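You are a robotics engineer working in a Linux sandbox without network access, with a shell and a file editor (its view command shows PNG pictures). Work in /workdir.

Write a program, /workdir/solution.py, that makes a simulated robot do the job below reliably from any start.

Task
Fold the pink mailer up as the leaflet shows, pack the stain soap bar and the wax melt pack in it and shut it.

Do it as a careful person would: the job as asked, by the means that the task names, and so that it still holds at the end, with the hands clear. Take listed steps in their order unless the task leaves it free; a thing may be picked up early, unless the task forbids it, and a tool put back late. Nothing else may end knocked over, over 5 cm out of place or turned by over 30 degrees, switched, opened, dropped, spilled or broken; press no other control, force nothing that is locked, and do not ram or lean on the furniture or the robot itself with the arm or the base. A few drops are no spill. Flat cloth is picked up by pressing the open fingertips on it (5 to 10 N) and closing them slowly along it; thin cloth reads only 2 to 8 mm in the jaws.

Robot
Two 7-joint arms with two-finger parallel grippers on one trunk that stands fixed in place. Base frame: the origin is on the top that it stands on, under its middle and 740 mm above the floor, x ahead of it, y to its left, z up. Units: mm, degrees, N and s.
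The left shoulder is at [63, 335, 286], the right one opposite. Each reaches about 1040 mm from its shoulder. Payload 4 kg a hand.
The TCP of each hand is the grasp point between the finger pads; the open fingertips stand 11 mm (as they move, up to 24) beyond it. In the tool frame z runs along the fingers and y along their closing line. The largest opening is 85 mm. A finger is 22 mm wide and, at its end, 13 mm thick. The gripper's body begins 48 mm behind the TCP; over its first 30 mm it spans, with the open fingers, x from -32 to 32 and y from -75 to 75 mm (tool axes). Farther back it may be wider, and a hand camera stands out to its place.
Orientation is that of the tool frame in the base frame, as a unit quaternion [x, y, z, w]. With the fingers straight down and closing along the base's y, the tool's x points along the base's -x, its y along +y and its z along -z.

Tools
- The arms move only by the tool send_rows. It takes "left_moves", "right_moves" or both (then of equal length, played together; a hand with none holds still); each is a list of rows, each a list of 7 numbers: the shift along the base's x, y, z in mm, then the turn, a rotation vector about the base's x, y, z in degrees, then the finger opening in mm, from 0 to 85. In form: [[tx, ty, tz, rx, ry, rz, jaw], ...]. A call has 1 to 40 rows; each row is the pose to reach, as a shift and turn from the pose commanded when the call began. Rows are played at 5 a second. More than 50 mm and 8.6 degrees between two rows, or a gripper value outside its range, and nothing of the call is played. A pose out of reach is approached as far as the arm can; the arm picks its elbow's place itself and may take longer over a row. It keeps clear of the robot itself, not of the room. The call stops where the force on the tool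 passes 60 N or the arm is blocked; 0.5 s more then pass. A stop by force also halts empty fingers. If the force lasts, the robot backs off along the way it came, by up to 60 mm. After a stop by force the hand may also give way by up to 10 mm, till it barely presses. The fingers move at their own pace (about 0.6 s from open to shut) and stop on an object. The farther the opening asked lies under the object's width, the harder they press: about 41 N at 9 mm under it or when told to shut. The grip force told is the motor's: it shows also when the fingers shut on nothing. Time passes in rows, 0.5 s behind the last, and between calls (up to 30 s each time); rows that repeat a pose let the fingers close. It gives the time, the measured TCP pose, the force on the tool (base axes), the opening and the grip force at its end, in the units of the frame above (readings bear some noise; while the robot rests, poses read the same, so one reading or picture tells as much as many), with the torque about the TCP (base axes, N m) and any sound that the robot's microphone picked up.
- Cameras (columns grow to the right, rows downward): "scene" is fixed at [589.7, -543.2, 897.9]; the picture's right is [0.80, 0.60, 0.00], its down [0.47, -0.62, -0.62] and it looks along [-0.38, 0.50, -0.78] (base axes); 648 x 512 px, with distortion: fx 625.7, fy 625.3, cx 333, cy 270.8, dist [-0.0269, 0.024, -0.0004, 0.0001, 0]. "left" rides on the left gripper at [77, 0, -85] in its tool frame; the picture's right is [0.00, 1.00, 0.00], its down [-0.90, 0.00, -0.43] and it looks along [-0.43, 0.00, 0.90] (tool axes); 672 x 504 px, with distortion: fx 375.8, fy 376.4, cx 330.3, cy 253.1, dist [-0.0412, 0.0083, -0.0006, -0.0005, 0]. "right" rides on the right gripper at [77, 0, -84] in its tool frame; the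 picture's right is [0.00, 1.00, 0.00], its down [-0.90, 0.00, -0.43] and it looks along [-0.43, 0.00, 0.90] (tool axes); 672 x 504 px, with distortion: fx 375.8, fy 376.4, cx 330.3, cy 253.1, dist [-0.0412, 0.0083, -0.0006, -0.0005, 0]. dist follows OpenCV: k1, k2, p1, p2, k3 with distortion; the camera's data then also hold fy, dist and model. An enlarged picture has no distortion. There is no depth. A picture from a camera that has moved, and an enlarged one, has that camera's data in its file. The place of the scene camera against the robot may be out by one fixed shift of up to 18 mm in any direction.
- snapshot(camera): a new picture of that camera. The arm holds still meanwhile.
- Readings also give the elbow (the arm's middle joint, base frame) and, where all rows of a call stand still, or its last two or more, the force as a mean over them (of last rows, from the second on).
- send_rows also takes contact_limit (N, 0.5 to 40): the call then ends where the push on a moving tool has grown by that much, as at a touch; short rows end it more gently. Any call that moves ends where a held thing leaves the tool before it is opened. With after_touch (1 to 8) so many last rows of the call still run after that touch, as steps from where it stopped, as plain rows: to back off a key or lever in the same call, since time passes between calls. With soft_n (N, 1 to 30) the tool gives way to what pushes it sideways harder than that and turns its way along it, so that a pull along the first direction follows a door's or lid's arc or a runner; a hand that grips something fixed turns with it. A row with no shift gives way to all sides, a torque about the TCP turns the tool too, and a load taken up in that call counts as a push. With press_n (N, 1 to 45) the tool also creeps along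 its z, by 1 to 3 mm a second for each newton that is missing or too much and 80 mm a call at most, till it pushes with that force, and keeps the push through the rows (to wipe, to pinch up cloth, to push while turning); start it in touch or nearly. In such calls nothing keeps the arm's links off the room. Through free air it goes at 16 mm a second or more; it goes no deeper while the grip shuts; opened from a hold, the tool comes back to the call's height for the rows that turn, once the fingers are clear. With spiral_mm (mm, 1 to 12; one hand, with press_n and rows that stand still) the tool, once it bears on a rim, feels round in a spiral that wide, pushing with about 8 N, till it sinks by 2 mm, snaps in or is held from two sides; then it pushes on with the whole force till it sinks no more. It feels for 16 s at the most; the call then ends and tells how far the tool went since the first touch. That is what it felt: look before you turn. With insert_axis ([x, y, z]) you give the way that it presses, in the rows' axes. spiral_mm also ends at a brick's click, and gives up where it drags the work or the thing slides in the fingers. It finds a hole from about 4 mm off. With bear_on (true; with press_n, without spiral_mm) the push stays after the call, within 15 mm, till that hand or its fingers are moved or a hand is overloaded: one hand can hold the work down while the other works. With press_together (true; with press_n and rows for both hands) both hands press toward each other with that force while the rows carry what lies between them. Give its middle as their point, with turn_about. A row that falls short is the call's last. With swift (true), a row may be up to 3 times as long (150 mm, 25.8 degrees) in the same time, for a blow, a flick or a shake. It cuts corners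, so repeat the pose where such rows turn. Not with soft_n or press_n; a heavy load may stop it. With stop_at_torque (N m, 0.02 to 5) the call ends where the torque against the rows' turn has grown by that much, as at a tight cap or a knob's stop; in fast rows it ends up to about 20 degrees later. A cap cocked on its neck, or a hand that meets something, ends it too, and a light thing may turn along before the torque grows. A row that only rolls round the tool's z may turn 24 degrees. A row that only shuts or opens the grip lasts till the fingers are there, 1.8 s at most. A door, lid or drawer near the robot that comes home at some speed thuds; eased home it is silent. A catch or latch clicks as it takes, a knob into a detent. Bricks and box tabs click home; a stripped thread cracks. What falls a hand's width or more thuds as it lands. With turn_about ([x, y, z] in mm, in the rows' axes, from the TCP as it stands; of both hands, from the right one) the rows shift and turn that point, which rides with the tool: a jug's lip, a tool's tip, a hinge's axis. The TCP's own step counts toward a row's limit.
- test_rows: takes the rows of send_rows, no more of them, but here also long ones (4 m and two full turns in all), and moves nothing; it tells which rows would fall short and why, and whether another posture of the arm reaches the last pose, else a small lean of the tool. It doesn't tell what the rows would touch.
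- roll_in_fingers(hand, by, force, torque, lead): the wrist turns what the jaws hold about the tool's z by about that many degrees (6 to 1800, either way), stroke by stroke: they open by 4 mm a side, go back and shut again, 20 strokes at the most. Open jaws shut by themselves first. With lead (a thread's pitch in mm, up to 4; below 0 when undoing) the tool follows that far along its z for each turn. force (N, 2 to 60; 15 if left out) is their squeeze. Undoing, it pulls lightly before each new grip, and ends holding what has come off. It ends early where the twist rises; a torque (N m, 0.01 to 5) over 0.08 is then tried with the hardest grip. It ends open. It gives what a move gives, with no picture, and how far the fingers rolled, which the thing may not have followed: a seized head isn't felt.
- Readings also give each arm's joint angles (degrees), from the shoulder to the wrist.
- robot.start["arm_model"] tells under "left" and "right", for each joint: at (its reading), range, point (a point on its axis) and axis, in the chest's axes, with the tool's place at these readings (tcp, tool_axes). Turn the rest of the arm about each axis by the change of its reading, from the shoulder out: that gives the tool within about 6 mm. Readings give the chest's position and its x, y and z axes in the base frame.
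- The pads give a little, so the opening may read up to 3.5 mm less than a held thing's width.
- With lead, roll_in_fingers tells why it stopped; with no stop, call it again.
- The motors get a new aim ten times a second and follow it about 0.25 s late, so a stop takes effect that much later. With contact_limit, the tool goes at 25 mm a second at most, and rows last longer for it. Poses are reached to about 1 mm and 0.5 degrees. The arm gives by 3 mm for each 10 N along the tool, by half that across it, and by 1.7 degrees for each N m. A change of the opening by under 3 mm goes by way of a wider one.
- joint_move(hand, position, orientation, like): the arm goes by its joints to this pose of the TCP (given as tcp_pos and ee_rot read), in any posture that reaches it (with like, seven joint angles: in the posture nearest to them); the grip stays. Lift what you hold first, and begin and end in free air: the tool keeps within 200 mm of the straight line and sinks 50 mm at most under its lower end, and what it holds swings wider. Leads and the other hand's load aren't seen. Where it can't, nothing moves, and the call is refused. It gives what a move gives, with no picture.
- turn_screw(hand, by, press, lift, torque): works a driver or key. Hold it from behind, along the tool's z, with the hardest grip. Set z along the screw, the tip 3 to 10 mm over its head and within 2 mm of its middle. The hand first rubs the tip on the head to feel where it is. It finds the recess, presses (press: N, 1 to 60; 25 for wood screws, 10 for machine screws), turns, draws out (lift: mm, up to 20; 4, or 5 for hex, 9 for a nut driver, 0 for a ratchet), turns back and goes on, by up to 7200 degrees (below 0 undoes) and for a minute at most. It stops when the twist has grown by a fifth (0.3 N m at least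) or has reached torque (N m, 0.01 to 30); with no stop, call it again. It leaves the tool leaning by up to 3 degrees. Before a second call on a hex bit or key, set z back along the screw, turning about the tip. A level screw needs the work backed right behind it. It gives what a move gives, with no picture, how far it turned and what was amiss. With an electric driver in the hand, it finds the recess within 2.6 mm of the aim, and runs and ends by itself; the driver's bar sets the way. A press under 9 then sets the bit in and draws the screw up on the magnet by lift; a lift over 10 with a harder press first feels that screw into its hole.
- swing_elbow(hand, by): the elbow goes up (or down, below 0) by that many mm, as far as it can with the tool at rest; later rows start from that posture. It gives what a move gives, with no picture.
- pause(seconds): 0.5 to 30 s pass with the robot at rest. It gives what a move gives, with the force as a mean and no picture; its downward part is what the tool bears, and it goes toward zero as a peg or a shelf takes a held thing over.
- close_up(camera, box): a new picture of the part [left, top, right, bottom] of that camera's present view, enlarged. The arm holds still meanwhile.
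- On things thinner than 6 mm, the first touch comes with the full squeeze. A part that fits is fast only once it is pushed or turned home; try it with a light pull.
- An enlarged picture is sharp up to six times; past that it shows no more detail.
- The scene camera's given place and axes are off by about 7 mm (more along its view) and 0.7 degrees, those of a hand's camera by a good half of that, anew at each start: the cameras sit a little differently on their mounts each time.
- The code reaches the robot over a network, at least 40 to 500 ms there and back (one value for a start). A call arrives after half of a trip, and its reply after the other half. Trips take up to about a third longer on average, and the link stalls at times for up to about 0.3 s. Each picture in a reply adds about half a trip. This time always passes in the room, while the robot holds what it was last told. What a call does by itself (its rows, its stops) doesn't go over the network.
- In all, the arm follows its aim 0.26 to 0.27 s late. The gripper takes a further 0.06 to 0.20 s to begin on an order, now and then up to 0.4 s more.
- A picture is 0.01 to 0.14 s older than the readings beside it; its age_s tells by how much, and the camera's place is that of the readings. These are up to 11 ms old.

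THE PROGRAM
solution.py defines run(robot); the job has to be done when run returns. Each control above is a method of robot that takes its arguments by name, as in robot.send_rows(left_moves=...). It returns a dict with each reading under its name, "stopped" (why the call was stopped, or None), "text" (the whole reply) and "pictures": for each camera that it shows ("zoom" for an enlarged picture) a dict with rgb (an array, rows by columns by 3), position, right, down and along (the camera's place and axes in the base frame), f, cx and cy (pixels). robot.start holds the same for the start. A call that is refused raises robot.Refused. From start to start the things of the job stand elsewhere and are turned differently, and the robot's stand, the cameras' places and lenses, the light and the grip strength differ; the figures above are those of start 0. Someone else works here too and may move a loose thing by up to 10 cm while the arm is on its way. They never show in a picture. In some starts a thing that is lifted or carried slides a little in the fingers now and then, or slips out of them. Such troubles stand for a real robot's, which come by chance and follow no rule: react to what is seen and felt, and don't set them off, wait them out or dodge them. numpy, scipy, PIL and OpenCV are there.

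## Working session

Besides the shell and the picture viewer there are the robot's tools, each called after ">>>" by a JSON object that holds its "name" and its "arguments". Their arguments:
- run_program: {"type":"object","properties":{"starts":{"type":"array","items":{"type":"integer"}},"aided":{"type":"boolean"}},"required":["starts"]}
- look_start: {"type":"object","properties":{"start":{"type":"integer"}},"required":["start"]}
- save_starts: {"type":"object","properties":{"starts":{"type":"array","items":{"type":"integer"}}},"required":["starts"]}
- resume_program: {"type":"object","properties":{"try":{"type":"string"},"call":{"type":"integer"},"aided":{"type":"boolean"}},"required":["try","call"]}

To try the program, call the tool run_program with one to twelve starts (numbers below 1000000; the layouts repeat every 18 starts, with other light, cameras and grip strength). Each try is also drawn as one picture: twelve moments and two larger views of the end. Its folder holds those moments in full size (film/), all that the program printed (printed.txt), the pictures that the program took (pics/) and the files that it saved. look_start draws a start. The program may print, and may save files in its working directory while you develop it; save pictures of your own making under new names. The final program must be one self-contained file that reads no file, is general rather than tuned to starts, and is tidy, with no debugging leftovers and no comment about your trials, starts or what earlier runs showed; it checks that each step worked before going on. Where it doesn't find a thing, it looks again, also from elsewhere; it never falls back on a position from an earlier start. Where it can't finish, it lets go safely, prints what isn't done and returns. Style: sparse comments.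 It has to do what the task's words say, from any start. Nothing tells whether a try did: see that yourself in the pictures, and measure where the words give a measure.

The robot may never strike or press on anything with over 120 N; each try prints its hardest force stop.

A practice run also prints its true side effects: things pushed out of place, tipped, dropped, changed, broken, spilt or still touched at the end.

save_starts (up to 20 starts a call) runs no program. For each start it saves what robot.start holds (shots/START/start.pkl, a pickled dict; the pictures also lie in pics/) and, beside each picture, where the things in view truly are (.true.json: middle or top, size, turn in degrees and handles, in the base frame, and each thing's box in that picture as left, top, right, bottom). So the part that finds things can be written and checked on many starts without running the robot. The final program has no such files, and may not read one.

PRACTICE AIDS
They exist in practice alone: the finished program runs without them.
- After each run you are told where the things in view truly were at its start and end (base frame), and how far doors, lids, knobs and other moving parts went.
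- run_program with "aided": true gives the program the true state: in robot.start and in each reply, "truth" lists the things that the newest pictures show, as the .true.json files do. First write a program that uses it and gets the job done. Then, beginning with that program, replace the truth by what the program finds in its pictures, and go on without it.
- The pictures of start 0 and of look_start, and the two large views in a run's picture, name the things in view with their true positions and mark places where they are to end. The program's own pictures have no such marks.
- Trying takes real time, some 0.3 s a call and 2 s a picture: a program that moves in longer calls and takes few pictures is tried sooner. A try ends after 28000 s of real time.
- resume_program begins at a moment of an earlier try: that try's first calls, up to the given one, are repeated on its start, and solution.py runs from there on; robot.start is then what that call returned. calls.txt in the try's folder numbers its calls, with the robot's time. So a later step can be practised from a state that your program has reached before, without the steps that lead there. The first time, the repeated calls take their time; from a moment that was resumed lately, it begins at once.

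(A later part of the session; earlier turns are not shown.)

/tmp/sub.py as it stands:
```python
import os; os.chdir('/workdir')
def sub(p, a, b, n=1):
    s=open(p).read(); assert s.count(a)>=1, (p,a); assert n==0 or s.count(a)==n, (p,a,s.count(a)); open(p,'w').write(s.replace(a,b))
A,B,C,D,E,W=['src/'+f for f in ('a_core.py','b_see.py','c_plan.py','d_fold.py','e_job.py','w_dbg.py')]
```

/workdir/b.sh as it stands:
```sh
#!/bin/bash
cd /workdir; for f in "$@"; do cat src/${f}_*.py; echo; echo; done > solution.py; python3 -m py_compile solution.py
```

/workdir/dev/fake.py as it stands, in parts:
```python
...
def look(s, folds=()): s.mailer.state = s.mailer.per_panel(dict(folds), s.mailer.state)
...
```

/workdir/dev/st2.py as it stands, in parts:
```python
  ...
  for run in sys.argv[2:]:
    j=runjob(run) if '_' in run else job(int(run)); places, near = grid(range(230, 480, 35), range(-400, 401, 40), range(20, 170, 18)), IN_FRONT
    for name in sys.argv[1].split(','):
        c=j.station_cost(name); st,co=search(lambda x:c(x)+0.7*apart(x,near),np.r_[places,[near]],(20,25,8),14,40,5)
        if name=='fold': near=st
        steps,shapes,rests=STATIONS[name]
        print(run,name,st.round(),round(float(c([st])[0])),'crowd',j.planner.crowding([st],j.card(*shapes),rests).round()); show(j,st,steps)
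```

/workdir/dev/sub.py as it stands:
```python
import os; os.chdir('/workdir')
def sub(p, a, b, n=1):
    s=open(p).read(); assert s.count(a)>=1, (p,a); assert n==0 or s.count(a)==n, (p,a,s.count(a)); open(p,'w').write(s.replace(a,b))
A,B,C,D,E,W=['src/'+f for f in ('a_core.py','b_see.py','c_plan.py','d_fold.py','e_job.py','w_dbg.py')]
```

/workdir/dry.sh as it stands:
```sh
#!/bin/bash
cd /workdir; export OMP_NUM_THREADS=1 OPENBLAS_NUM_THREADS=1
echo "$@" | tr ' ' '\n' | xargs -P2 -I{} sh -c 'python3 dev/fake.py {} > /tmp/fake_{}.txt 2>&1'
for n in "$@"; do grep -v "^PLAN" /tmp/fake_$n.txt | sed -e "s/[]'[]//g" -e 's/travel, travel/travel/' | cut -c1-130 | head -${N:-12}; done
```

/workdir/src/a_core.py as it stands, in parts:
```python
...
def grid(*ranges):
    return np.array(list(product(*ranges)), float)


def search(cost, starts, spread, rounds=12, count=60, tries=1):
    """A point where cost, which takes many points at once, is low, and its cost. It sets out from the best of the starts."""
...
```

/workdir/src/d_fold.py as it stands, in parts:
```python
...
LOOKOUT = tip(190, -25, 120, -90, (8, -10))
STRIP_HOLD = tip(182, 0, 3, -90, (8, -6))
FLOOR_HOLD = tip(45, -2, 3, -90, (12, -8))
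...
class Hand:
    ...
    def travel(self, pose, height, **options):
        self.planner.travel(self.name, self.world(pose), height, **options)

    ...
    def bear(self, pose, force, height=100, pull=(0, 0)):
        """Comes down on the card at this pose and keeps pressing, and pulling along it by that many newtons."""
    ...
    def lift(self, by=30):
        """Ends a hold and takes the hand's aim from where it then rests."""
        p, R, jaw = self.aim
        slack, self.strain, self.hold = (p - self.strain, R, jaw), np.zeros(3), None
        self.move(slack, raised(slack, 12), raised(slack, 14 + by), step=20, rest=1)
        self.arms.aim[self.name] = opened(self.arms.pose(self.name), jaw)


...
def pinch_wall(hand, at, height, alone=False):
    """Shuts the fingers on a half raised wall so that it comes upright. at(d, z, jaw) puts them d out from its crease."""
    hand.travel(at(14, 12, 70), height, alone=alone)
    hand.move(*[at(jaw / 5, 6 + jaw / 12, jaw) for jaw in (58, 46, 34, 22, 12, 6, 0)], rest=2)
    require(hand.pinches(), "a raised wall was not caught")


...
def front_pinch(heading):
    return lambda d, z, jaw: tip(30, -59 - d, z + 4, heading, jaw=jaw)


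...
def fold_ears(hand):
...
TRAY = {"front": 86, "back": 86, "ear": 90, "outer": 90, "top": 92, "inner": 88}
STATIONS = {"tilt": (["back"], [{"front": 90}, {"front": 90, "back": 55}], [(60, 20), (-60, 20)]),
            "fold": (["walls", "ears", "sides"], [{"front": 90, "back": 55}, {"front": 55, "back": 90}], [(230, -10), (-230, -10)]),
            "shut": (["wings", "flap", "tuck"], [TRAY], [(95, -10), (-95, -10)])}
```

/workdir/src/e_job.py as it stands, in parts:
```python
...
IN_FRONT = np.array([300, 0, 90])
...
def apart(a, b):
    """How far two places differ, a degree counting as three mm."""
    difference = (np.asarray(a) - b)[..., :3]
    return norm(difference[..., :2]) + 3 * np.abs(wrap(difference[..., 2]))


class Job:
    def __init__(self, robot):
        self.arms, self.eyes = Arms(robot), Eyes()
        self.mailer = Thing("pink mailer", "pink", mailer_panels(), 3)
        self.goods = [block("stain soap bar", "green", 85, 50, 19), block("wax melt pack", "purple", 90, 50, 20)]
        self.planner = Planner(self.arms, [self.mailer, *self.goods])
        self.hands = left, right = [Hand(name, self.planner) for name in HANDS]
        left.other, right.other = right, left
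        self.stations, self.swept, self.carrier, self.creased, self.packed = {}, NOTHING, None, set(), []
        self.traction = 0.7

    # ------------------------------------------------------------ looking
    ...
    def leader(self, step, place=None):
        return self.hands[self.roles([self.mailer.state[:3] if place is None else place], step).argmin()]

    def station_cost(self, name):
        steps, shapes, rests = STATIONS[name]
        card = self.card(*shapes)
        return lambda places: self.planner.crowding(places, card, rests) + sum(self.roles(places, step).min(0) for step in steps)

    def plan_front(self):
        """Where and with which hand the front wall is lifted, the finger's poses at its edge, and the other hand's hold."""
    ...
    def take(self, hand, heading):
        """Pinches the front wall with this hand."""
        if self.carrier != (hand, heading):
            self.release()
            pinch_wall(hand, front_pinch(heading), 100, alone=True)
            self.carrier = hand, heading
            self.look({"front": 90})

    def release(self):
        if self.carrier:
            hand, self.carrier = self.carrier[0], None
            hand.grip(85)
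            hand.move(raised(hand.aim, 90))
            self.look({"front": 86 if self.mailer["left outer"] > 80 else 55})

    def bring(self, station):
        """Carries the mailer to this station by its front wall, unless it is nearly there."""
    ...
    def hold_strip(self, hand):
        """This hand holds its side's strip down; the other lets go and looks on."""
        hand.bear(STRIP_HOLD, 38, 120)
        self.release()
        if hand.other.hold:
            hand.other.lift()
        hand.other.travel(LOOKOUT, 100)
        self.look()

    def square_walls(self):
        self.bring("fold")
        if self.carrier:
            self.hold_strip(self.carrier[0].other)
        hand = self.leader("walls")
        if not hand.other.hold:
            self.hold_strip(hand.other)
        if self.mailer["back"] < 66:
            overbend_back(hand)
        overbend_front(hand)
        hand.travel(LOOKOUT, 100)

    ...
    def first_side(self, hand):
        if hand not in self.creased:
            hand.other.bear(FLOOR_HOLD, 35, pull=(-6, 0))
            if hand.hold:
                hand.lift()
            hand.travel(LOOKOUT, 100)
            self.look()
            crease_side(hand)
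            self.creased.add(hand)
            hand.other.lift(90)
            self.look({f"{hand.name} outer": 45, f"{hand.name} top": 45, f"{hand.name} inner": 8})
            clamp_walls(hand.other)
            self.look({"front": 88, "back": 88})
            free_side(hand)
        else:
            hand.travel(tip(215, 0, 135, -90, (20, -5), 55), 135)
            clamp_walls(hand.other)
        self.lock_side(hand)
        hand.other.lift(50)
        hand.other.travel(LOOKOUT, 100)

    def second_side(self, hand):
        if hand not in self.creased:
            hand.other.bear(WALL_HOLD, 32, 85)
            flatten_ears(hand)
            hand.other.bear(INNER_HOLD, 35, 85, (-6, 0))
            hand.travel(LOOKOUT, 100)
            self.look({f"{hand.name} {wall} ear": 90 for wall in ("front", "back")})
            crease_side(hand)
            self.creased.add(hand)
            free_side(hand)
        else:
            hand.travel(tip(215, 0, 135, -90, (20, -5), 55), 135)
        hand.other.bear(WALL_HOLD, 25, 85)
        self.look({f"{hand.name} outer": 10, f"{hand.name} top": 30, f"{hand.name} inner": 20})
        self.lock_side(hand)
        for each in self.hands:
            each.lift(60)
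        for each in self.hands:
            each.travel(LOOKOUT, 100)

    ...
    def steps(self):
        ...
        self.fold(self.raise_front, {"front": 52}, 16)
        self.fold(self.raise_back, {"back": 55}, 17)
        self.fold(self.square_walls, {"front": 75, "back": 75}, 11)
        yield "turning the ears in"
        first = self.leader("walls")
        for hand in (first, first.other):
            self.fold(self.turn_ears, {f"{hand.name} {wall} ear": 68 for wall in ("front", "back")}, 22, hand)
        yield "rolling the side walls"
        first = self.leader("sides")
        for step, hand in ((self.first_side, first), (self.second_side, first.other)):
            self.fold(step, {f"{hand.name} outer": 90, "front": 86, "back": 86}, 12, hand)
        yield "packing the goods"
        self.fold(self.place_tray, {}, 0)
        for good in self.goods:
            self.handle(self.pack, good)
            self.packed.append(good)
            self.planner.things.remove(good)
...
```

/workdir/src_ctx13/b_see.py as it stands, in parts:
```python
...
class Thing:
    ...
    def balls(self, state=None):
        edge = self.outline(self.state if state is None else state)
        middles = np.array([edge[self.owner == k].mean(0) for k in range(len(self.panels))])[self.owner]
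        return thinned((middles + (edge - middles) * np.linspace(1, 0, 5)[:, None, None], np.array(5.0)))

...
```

```bash
cd /workdir && cat > /tmp/p3.py <<'EOF'
exec(open('/workdir/dev/sub.py').read())
sub(D,'''            "fold": (["walls", "ears", "sides"], [{"front": 90, "back": 55}, {"front": 55, "back": 90}], [(230, -10), (-230, -10)]),
''','''            "walls": (["walls"], [{"front": 90, "back": 55}, {"front": 55, "back": 90}], [(200, -10), (-200, -10)]),
            "ears": (["ears"], [{"front": 75, "back": 72}], [(200, -10), (-200, -10)]),
            "sides": (["sides"], [{"front": 75, "back": 72}], [(230, -10), (-230, -10)]),
''')
sub(E,'''        places, near = grid(range(230, 480, 35), range(-400, 401, 40), range(20, 170, 18)), IN_FRONT
        for name in ("fold", "tilt", "shut"):
            cost = self.station_cost(name)
            self.stations[name] = search(lambda x: cost(x) + 0.7 * apart(x, near), np.r_[places, [near]], (20, 25, 8), 14, 40, 5)[0]
            near = self.stations["fold"]
        start, bodies = self.plan_front()[0], [self.mailer.balls()]
        for name, shape in (("tilt", {}), ("fold", {"back": 55}), ("shut", TRAY)):
            steps, shapes, _ = STATIONS[name]
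''','''        def best_place(near, *names):
            places = np.r_[grid(range(230, 480, 35), range(-400, 401, 40), range(20, 170, 18)), [near]]
            return search(lambda x: sum(costs[name](x) for name in names) + 0.7 * apart(x, near), places, (20, 25, 8), 14, 40, 5)[0]

        costs = {name: self.station_cost(name) for name in STATIONS}
        bench = best_place(IN_FRONT, "walls", "ears", "sides")
        self.stations = {name: bench if costs[name]([bench]) < 50 else best_place(bench, name) for name in STATIONS}
        start, bodies = self.plan_front()[0], [self.mailer.balls()]
        for (name, (steps, shapes, _)), shape in zip(STATIONS.items(), ({}, {"back": 55}, {"back": 72}, {"back": 72}, TRAY)):
''')
sub(E,'''            self.release()
            pinch_wall(hand, front_pinch(heading), 100, alone=True)
            self.carrier = hand, heading
''','''            self.release()
            self.end_holds(90)
            pinch_wall(hand, front_pinch(heading), 100, alone=True)
            self.carrier, self.unpinched = (hand, heading), self.mailer["front"]
''')
sub(E,'''            self.look({"front": 86 if self.mailer["left outer"] > 80 else 55})
''','''            self.look({"front": self.unpinched})

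    def end_holds(self, height):
        for hand in self.hands:
            if hand.hold:
                hand.lift(height)
''')
sub(E,'''        self.traction = 0.7
''','''        self.traction, self.unpinched = 0.7, 0
''')
sub(E,'''        hand.bear(STRIP_HOLD, 38, 120)
        self.release()
        if hand.other.hold:
            hand.other.lift()
        hand.other.travel(LOOKOUT, 100)
        self.look()

    def square_walls(self):
        self.bring("fold")
        if self.carrier:
            self.hold_strip(self.carrier[0].other)
        hand = self.leader("walls")
        if not hand.other.hold:
            self.hold_strip(hand.other)
''','''        if self.carrier and self.carrier[0] is hand:
            self.hold_strip(hand.other)
        if not hand.hold:
            hand.bear(STRIP_HOLD, 38, 120)
            self.release()
            if hand.other.hold:
                hand.other.lift()
            hand.other.travel(LOOKOUT, 100)
            self.look()

    def square_walls(self):
        self.bring("walls")
        hand = self.leader("walls")
        self.hold_strip(hand.other)
''')
sub(E,'''        if not hand.other.hold:
            self.hold_strip(hand.other)
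        fold_ears(hand)''','''        self.bring("ears")
        self.hold_strip(hand.other)
        fold_ears(hand)''')
sub(E,'''        if hand not in self.creased:
            hand.other.bear(FLOOR_HOLD''','''        if hand not in self.creased:
            self.bring("sides")
            self.release()
            hand.other.bear(FLOOR_HOLD''')
sub(E,'''        first = self.leader("sides")''','''        first = self.leader("sides", self.stations["sides"])''')
sub(E,'''        for each in self.hands:
            each.lift(60)
''','''        self.end_holds(60)
''')
EOF
python3 /tmp/p3.py; ./b.sh a b c d e w; cat dev/fake.py | head -70; N=14 ./dry.sh 6 7; grep PLAN /tmp/fake_6.txt /tmp/fake_7.txt
```

```text
"""Dry run: a robot that follows its rows exactly, with the looks stubbed. usage: fake.py LAYOUT [room.pkl]"""
import sys, os, pickle, json, glob, copy
n = int(sys.argv[1]); os.makedirs(f'/tmp/fake/{n}', exist_ok=True); os.chdir(f'/tmp/fake/{n}')
__name__ = '__main__'
exec(open('/workdir/solution.py').read())
class Fake:
    class Refused(Exception): pass
    def __init__(s, n):
        s.start = pickle.load(open(f'/workdir/shots/{n}/start.pkl', 'rb')); s.T = {}
        for f in glob.glob(f'/workdir/shots/{n}/pics/*.true.json'):
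            d = json.load(open(f)); s.T.update({t['name']: t for t in (d if isinstance(d, list) else d.get('things', d))})
        s.s = dict(s.start); s.n = 0
    def reply(s):
        s.s['stopped'] = None; s.s['text'] = 'heard: click'; return copy.copy(s.s)
    def send_rows(s, **kw):
        s.n += 1; P = {}
        for h in HANDS:
            rows = kw.get(h + '_moves'); p, R, j = J.arms.aim[h]
            if not rows: P[h] = [(p, R, j)] * 40; continue
            assert len(rows) <= 40
            a = np.array([[0] * 7] + rows); assert (np.linalg.norm(np.diff(a[:, :3], axis=0), axis=1) <= 50).all(); assert 0 <= a[:, 6].min() and a[:, 6].max() <= 85
            P[h] = [(p + r[:3], turn(r[3:6]) @ R, r[6]) for r in a[1:]]
            p, R, j = P[h][-1]
            s.s[h + '_tcp_pos'], s.s[h + '_ee_rot'], s.s[h + '_grip_width'] = p, Rotation.from_matrix(R).as_quat(), max(j, 3)
            s.s[h + '_joint angles'] = posture(h, P[h][-1]); s.s[h + '_elbow'] = upright_elbow(h, P[h][-1])
            Q = stacked(P[h]); d = norm(wrist(h, Q)); q7 = posture(h, Q)[:, 6]; c, r = arm_balls(h, Q); cl = J.planner.room.clearance((c[:, :-3], r[:-3])).min()
            if d.min() < 241 or d.max() > 716 or np.abs(q7).max() > 172 or cl < 0: print(f'  {s.n} {h[0]} d {d.min():.0f}..{d.max():.0f} q7 {np.abs(q7).max():.0f} room {cl:.0f}', who())
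        m = min(gap(arm_balls('left', a), arm_balls('right', b)) for a, b in zip(P['left'], P['right']))
        if m < -3: print(' ', s.n, 'gap', round(m), who())
        s.s['clock'] += 0.5 + 0.2 * max(len(kw.get(h + '_moves') or []) for h in HANDS)
        return s.reply()
    def joint_move(s, **k): return s.reply()
    def pause(s, seconds): return s.reply()
def who(): return [f.name for f in traceback.extract_stack() if f.name not in ('go', 'call', 'send_rows', 'who', 'move', 'logged', 'fold', 'steps', 'run', '<module>', 'handle')][-3:]
class Ten(np.ndarray):
    def __matmul__(s, o): return 10.0
Hand.force = property(lambda s: np.array([0, 0, 10.]).view(Ten)); Hand.carries = lambda s: True
def survey(s):
    global J; J = s
    if len(sys.argv) > 2:
        room = Room.__new__(Room); room.edge, f, states, aim = pickle.load(open(sys.argv[2], 'rb')); room.field = np.float32(f)
        for t, st in zip(s.planner.things, states): t.state = st
        for h in HANDS: s.arms.aim[h] = aim[h]; R.s.update({h + '_tcp_pos': aim[h][0], h + '_ee_rot': Rotation.from_matrix(aim[h][1]).as_quat(), h + '_joint angles': posture(h, aim[h]), h + '_elbow': upright_elbow(h, aim[h])}); s.arms.state = R.reply()
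    else:
        for t in s.planner.things: t.state[:3] = *R.T[t.name]['centre'][:2], R.T[t.name]['yaw']
        k = {1: 1, 17: 1, 7: 7, 6: 6, 11: 14, 14: 14}.get(n)
        if k: room = pickle.load(open(f'/tmp/room{k}.pkl', 'rb'))[0]
        else:
            tb = grid(range(-100, 336 if n in (8, 12) else 376, 6), range(-700, 700, 6), [0]); fl = grid(range(200, 1500, 12), range(-1500, 1500, 12), [-740])
            room = Room([(tb, UP), (fl, np.array([400, 0, 740.]))], joined(*map(s.arms.body, HANDS)), joined(*[t.balls() for t in s.planner.things]))
        s.planner.room = room
def look(s, folds=()): s.mailer.state = s.mailer.per_panel(dict(folds), s.mailer.state)
Job.survey, Job.look, Job.picture, Job.find = survey, look, lambda s, c: None, lambda *a, **k: True
_say = Dbg.say
def say(s, *a):
    _say(s, *a)
    if a[0] in ('PLAN cpu', 'LETGO', 'FAILED', 'CRASH'): print(*a)
Dbg.say = say
_park = Job.park
def park(s, g): a = g.state[:3].round(); _park(s, g); print('  park', g.colour, a, g.state[:3].round())
Job.park = park
_pc = Job.plan_carry
_slide = Planner.slide
def slide(s, *a): p, c = _slide(s, *a); SL.append(round(c)); return p, c
def pc(s, *a):
    global SL; SL = []; r = _pc(s, *a)
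    if min(SL) > 250: print('  carry', a[1], r[0].name, r[1], SL)
    return r
Planner.slide, Job.plan_carry = slide, pc
R = Fake(n); print('==== layout', n); run(R)
==== layout 6
  park green  497. -502.   24.   -6. -194.  303.
  park purple  120. -111.  130.  90. 106. 183.
  69 r d 250..509 q7 176 room 80 raise_back, tilt_floor
  112 l d 415..501 q7 174 room 73 fold_ears, travel
  157 l d 385..464 q7 177 room 40 first_side, lock_side, roll_side
  291 l d 313..434 q7 71 room -20 shut, tuck_wings, together
  295 l d 349..412 q7 43 room -10 shut, tuck_flap
  298 l d 581..587 q7 81 room -6 shut, tuck_flap
  301 gap -8 shut, tuck_flap
  302 l d 508..596 q7 91 room -4 shut, tuck_flap
  302 gap -10 shut, tuck_flap
DONE 309 630 cpu 146
==== layout 7
  park green  143. -221. -158.  548. -226.    5.
  carry tilt right 0 507, 1938, 1977, 449
  150 gap -36 bear, travel
  151 gap -25 first_side, bear
  152 gap -25 first_side, bear
  153 gap -29 first_side, bear
  154 gap -29 first_side, travel
DONE 327 678 cpu 158
/tmp/fake_6.txt:PLAN cpu 1 98 {'tilt': ([488.0, -433.0, 100.0], 69), 'walls': ([344.0, -327.0, 150.0], 0), 'ears': ([317.0, -346.0, 125.0], 0), 'sides': ([348.0, -306.0, 147.0], 1), 'shut': ([268.0, -238.0, 102.0], 2728)}
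/tmp/fake_7.txt:PLAN cpu 1 85 {'tilt': ([294.0, -214.0, 55.0], 1), 'walls': ([302.0, -216.0, 101.0], 0), 'ears': ([285.0, -229.0, 107.0], 0), 'sides': ([292.0, -220.0, 101.0], 21), 'shut': ([271.0, -214.0, 103.0], 522)}
```

```bash
cd /workdir && cat > /tmp/p4.py <<'EOF'
exec(open('/workdir/dev/sub.py').read())
sub(E,'''            self.bring("sides")
            self.release()
''','''            self.bring("sides")
            if self.carrier:
                self.hold_strip(self.carrier[0].other)
''')
EOF
python3 /tmp/p4.py; ./b.sh a b c d e w; N=10 ./dry.sh 7 0 1 12
```

```text
==== layout 7
  park green  143. -221. -158.  548. -226.    5.
  carry tilt right 0 507, 1938, 1977, 449
DONE 332 682 cpu 159
==== layout 0
  park green  91. 199.   8.  103. -480.  285.
DONE 266 515 cpu 81
==== layout 1
  park purple   11.  214. -128.  349. -418.  219.
DONE 278 559 cpu 90
==== layout 12
  park green 110. 158. 162. 170. 441. 225.
DONE 265 513 cpu 113
```

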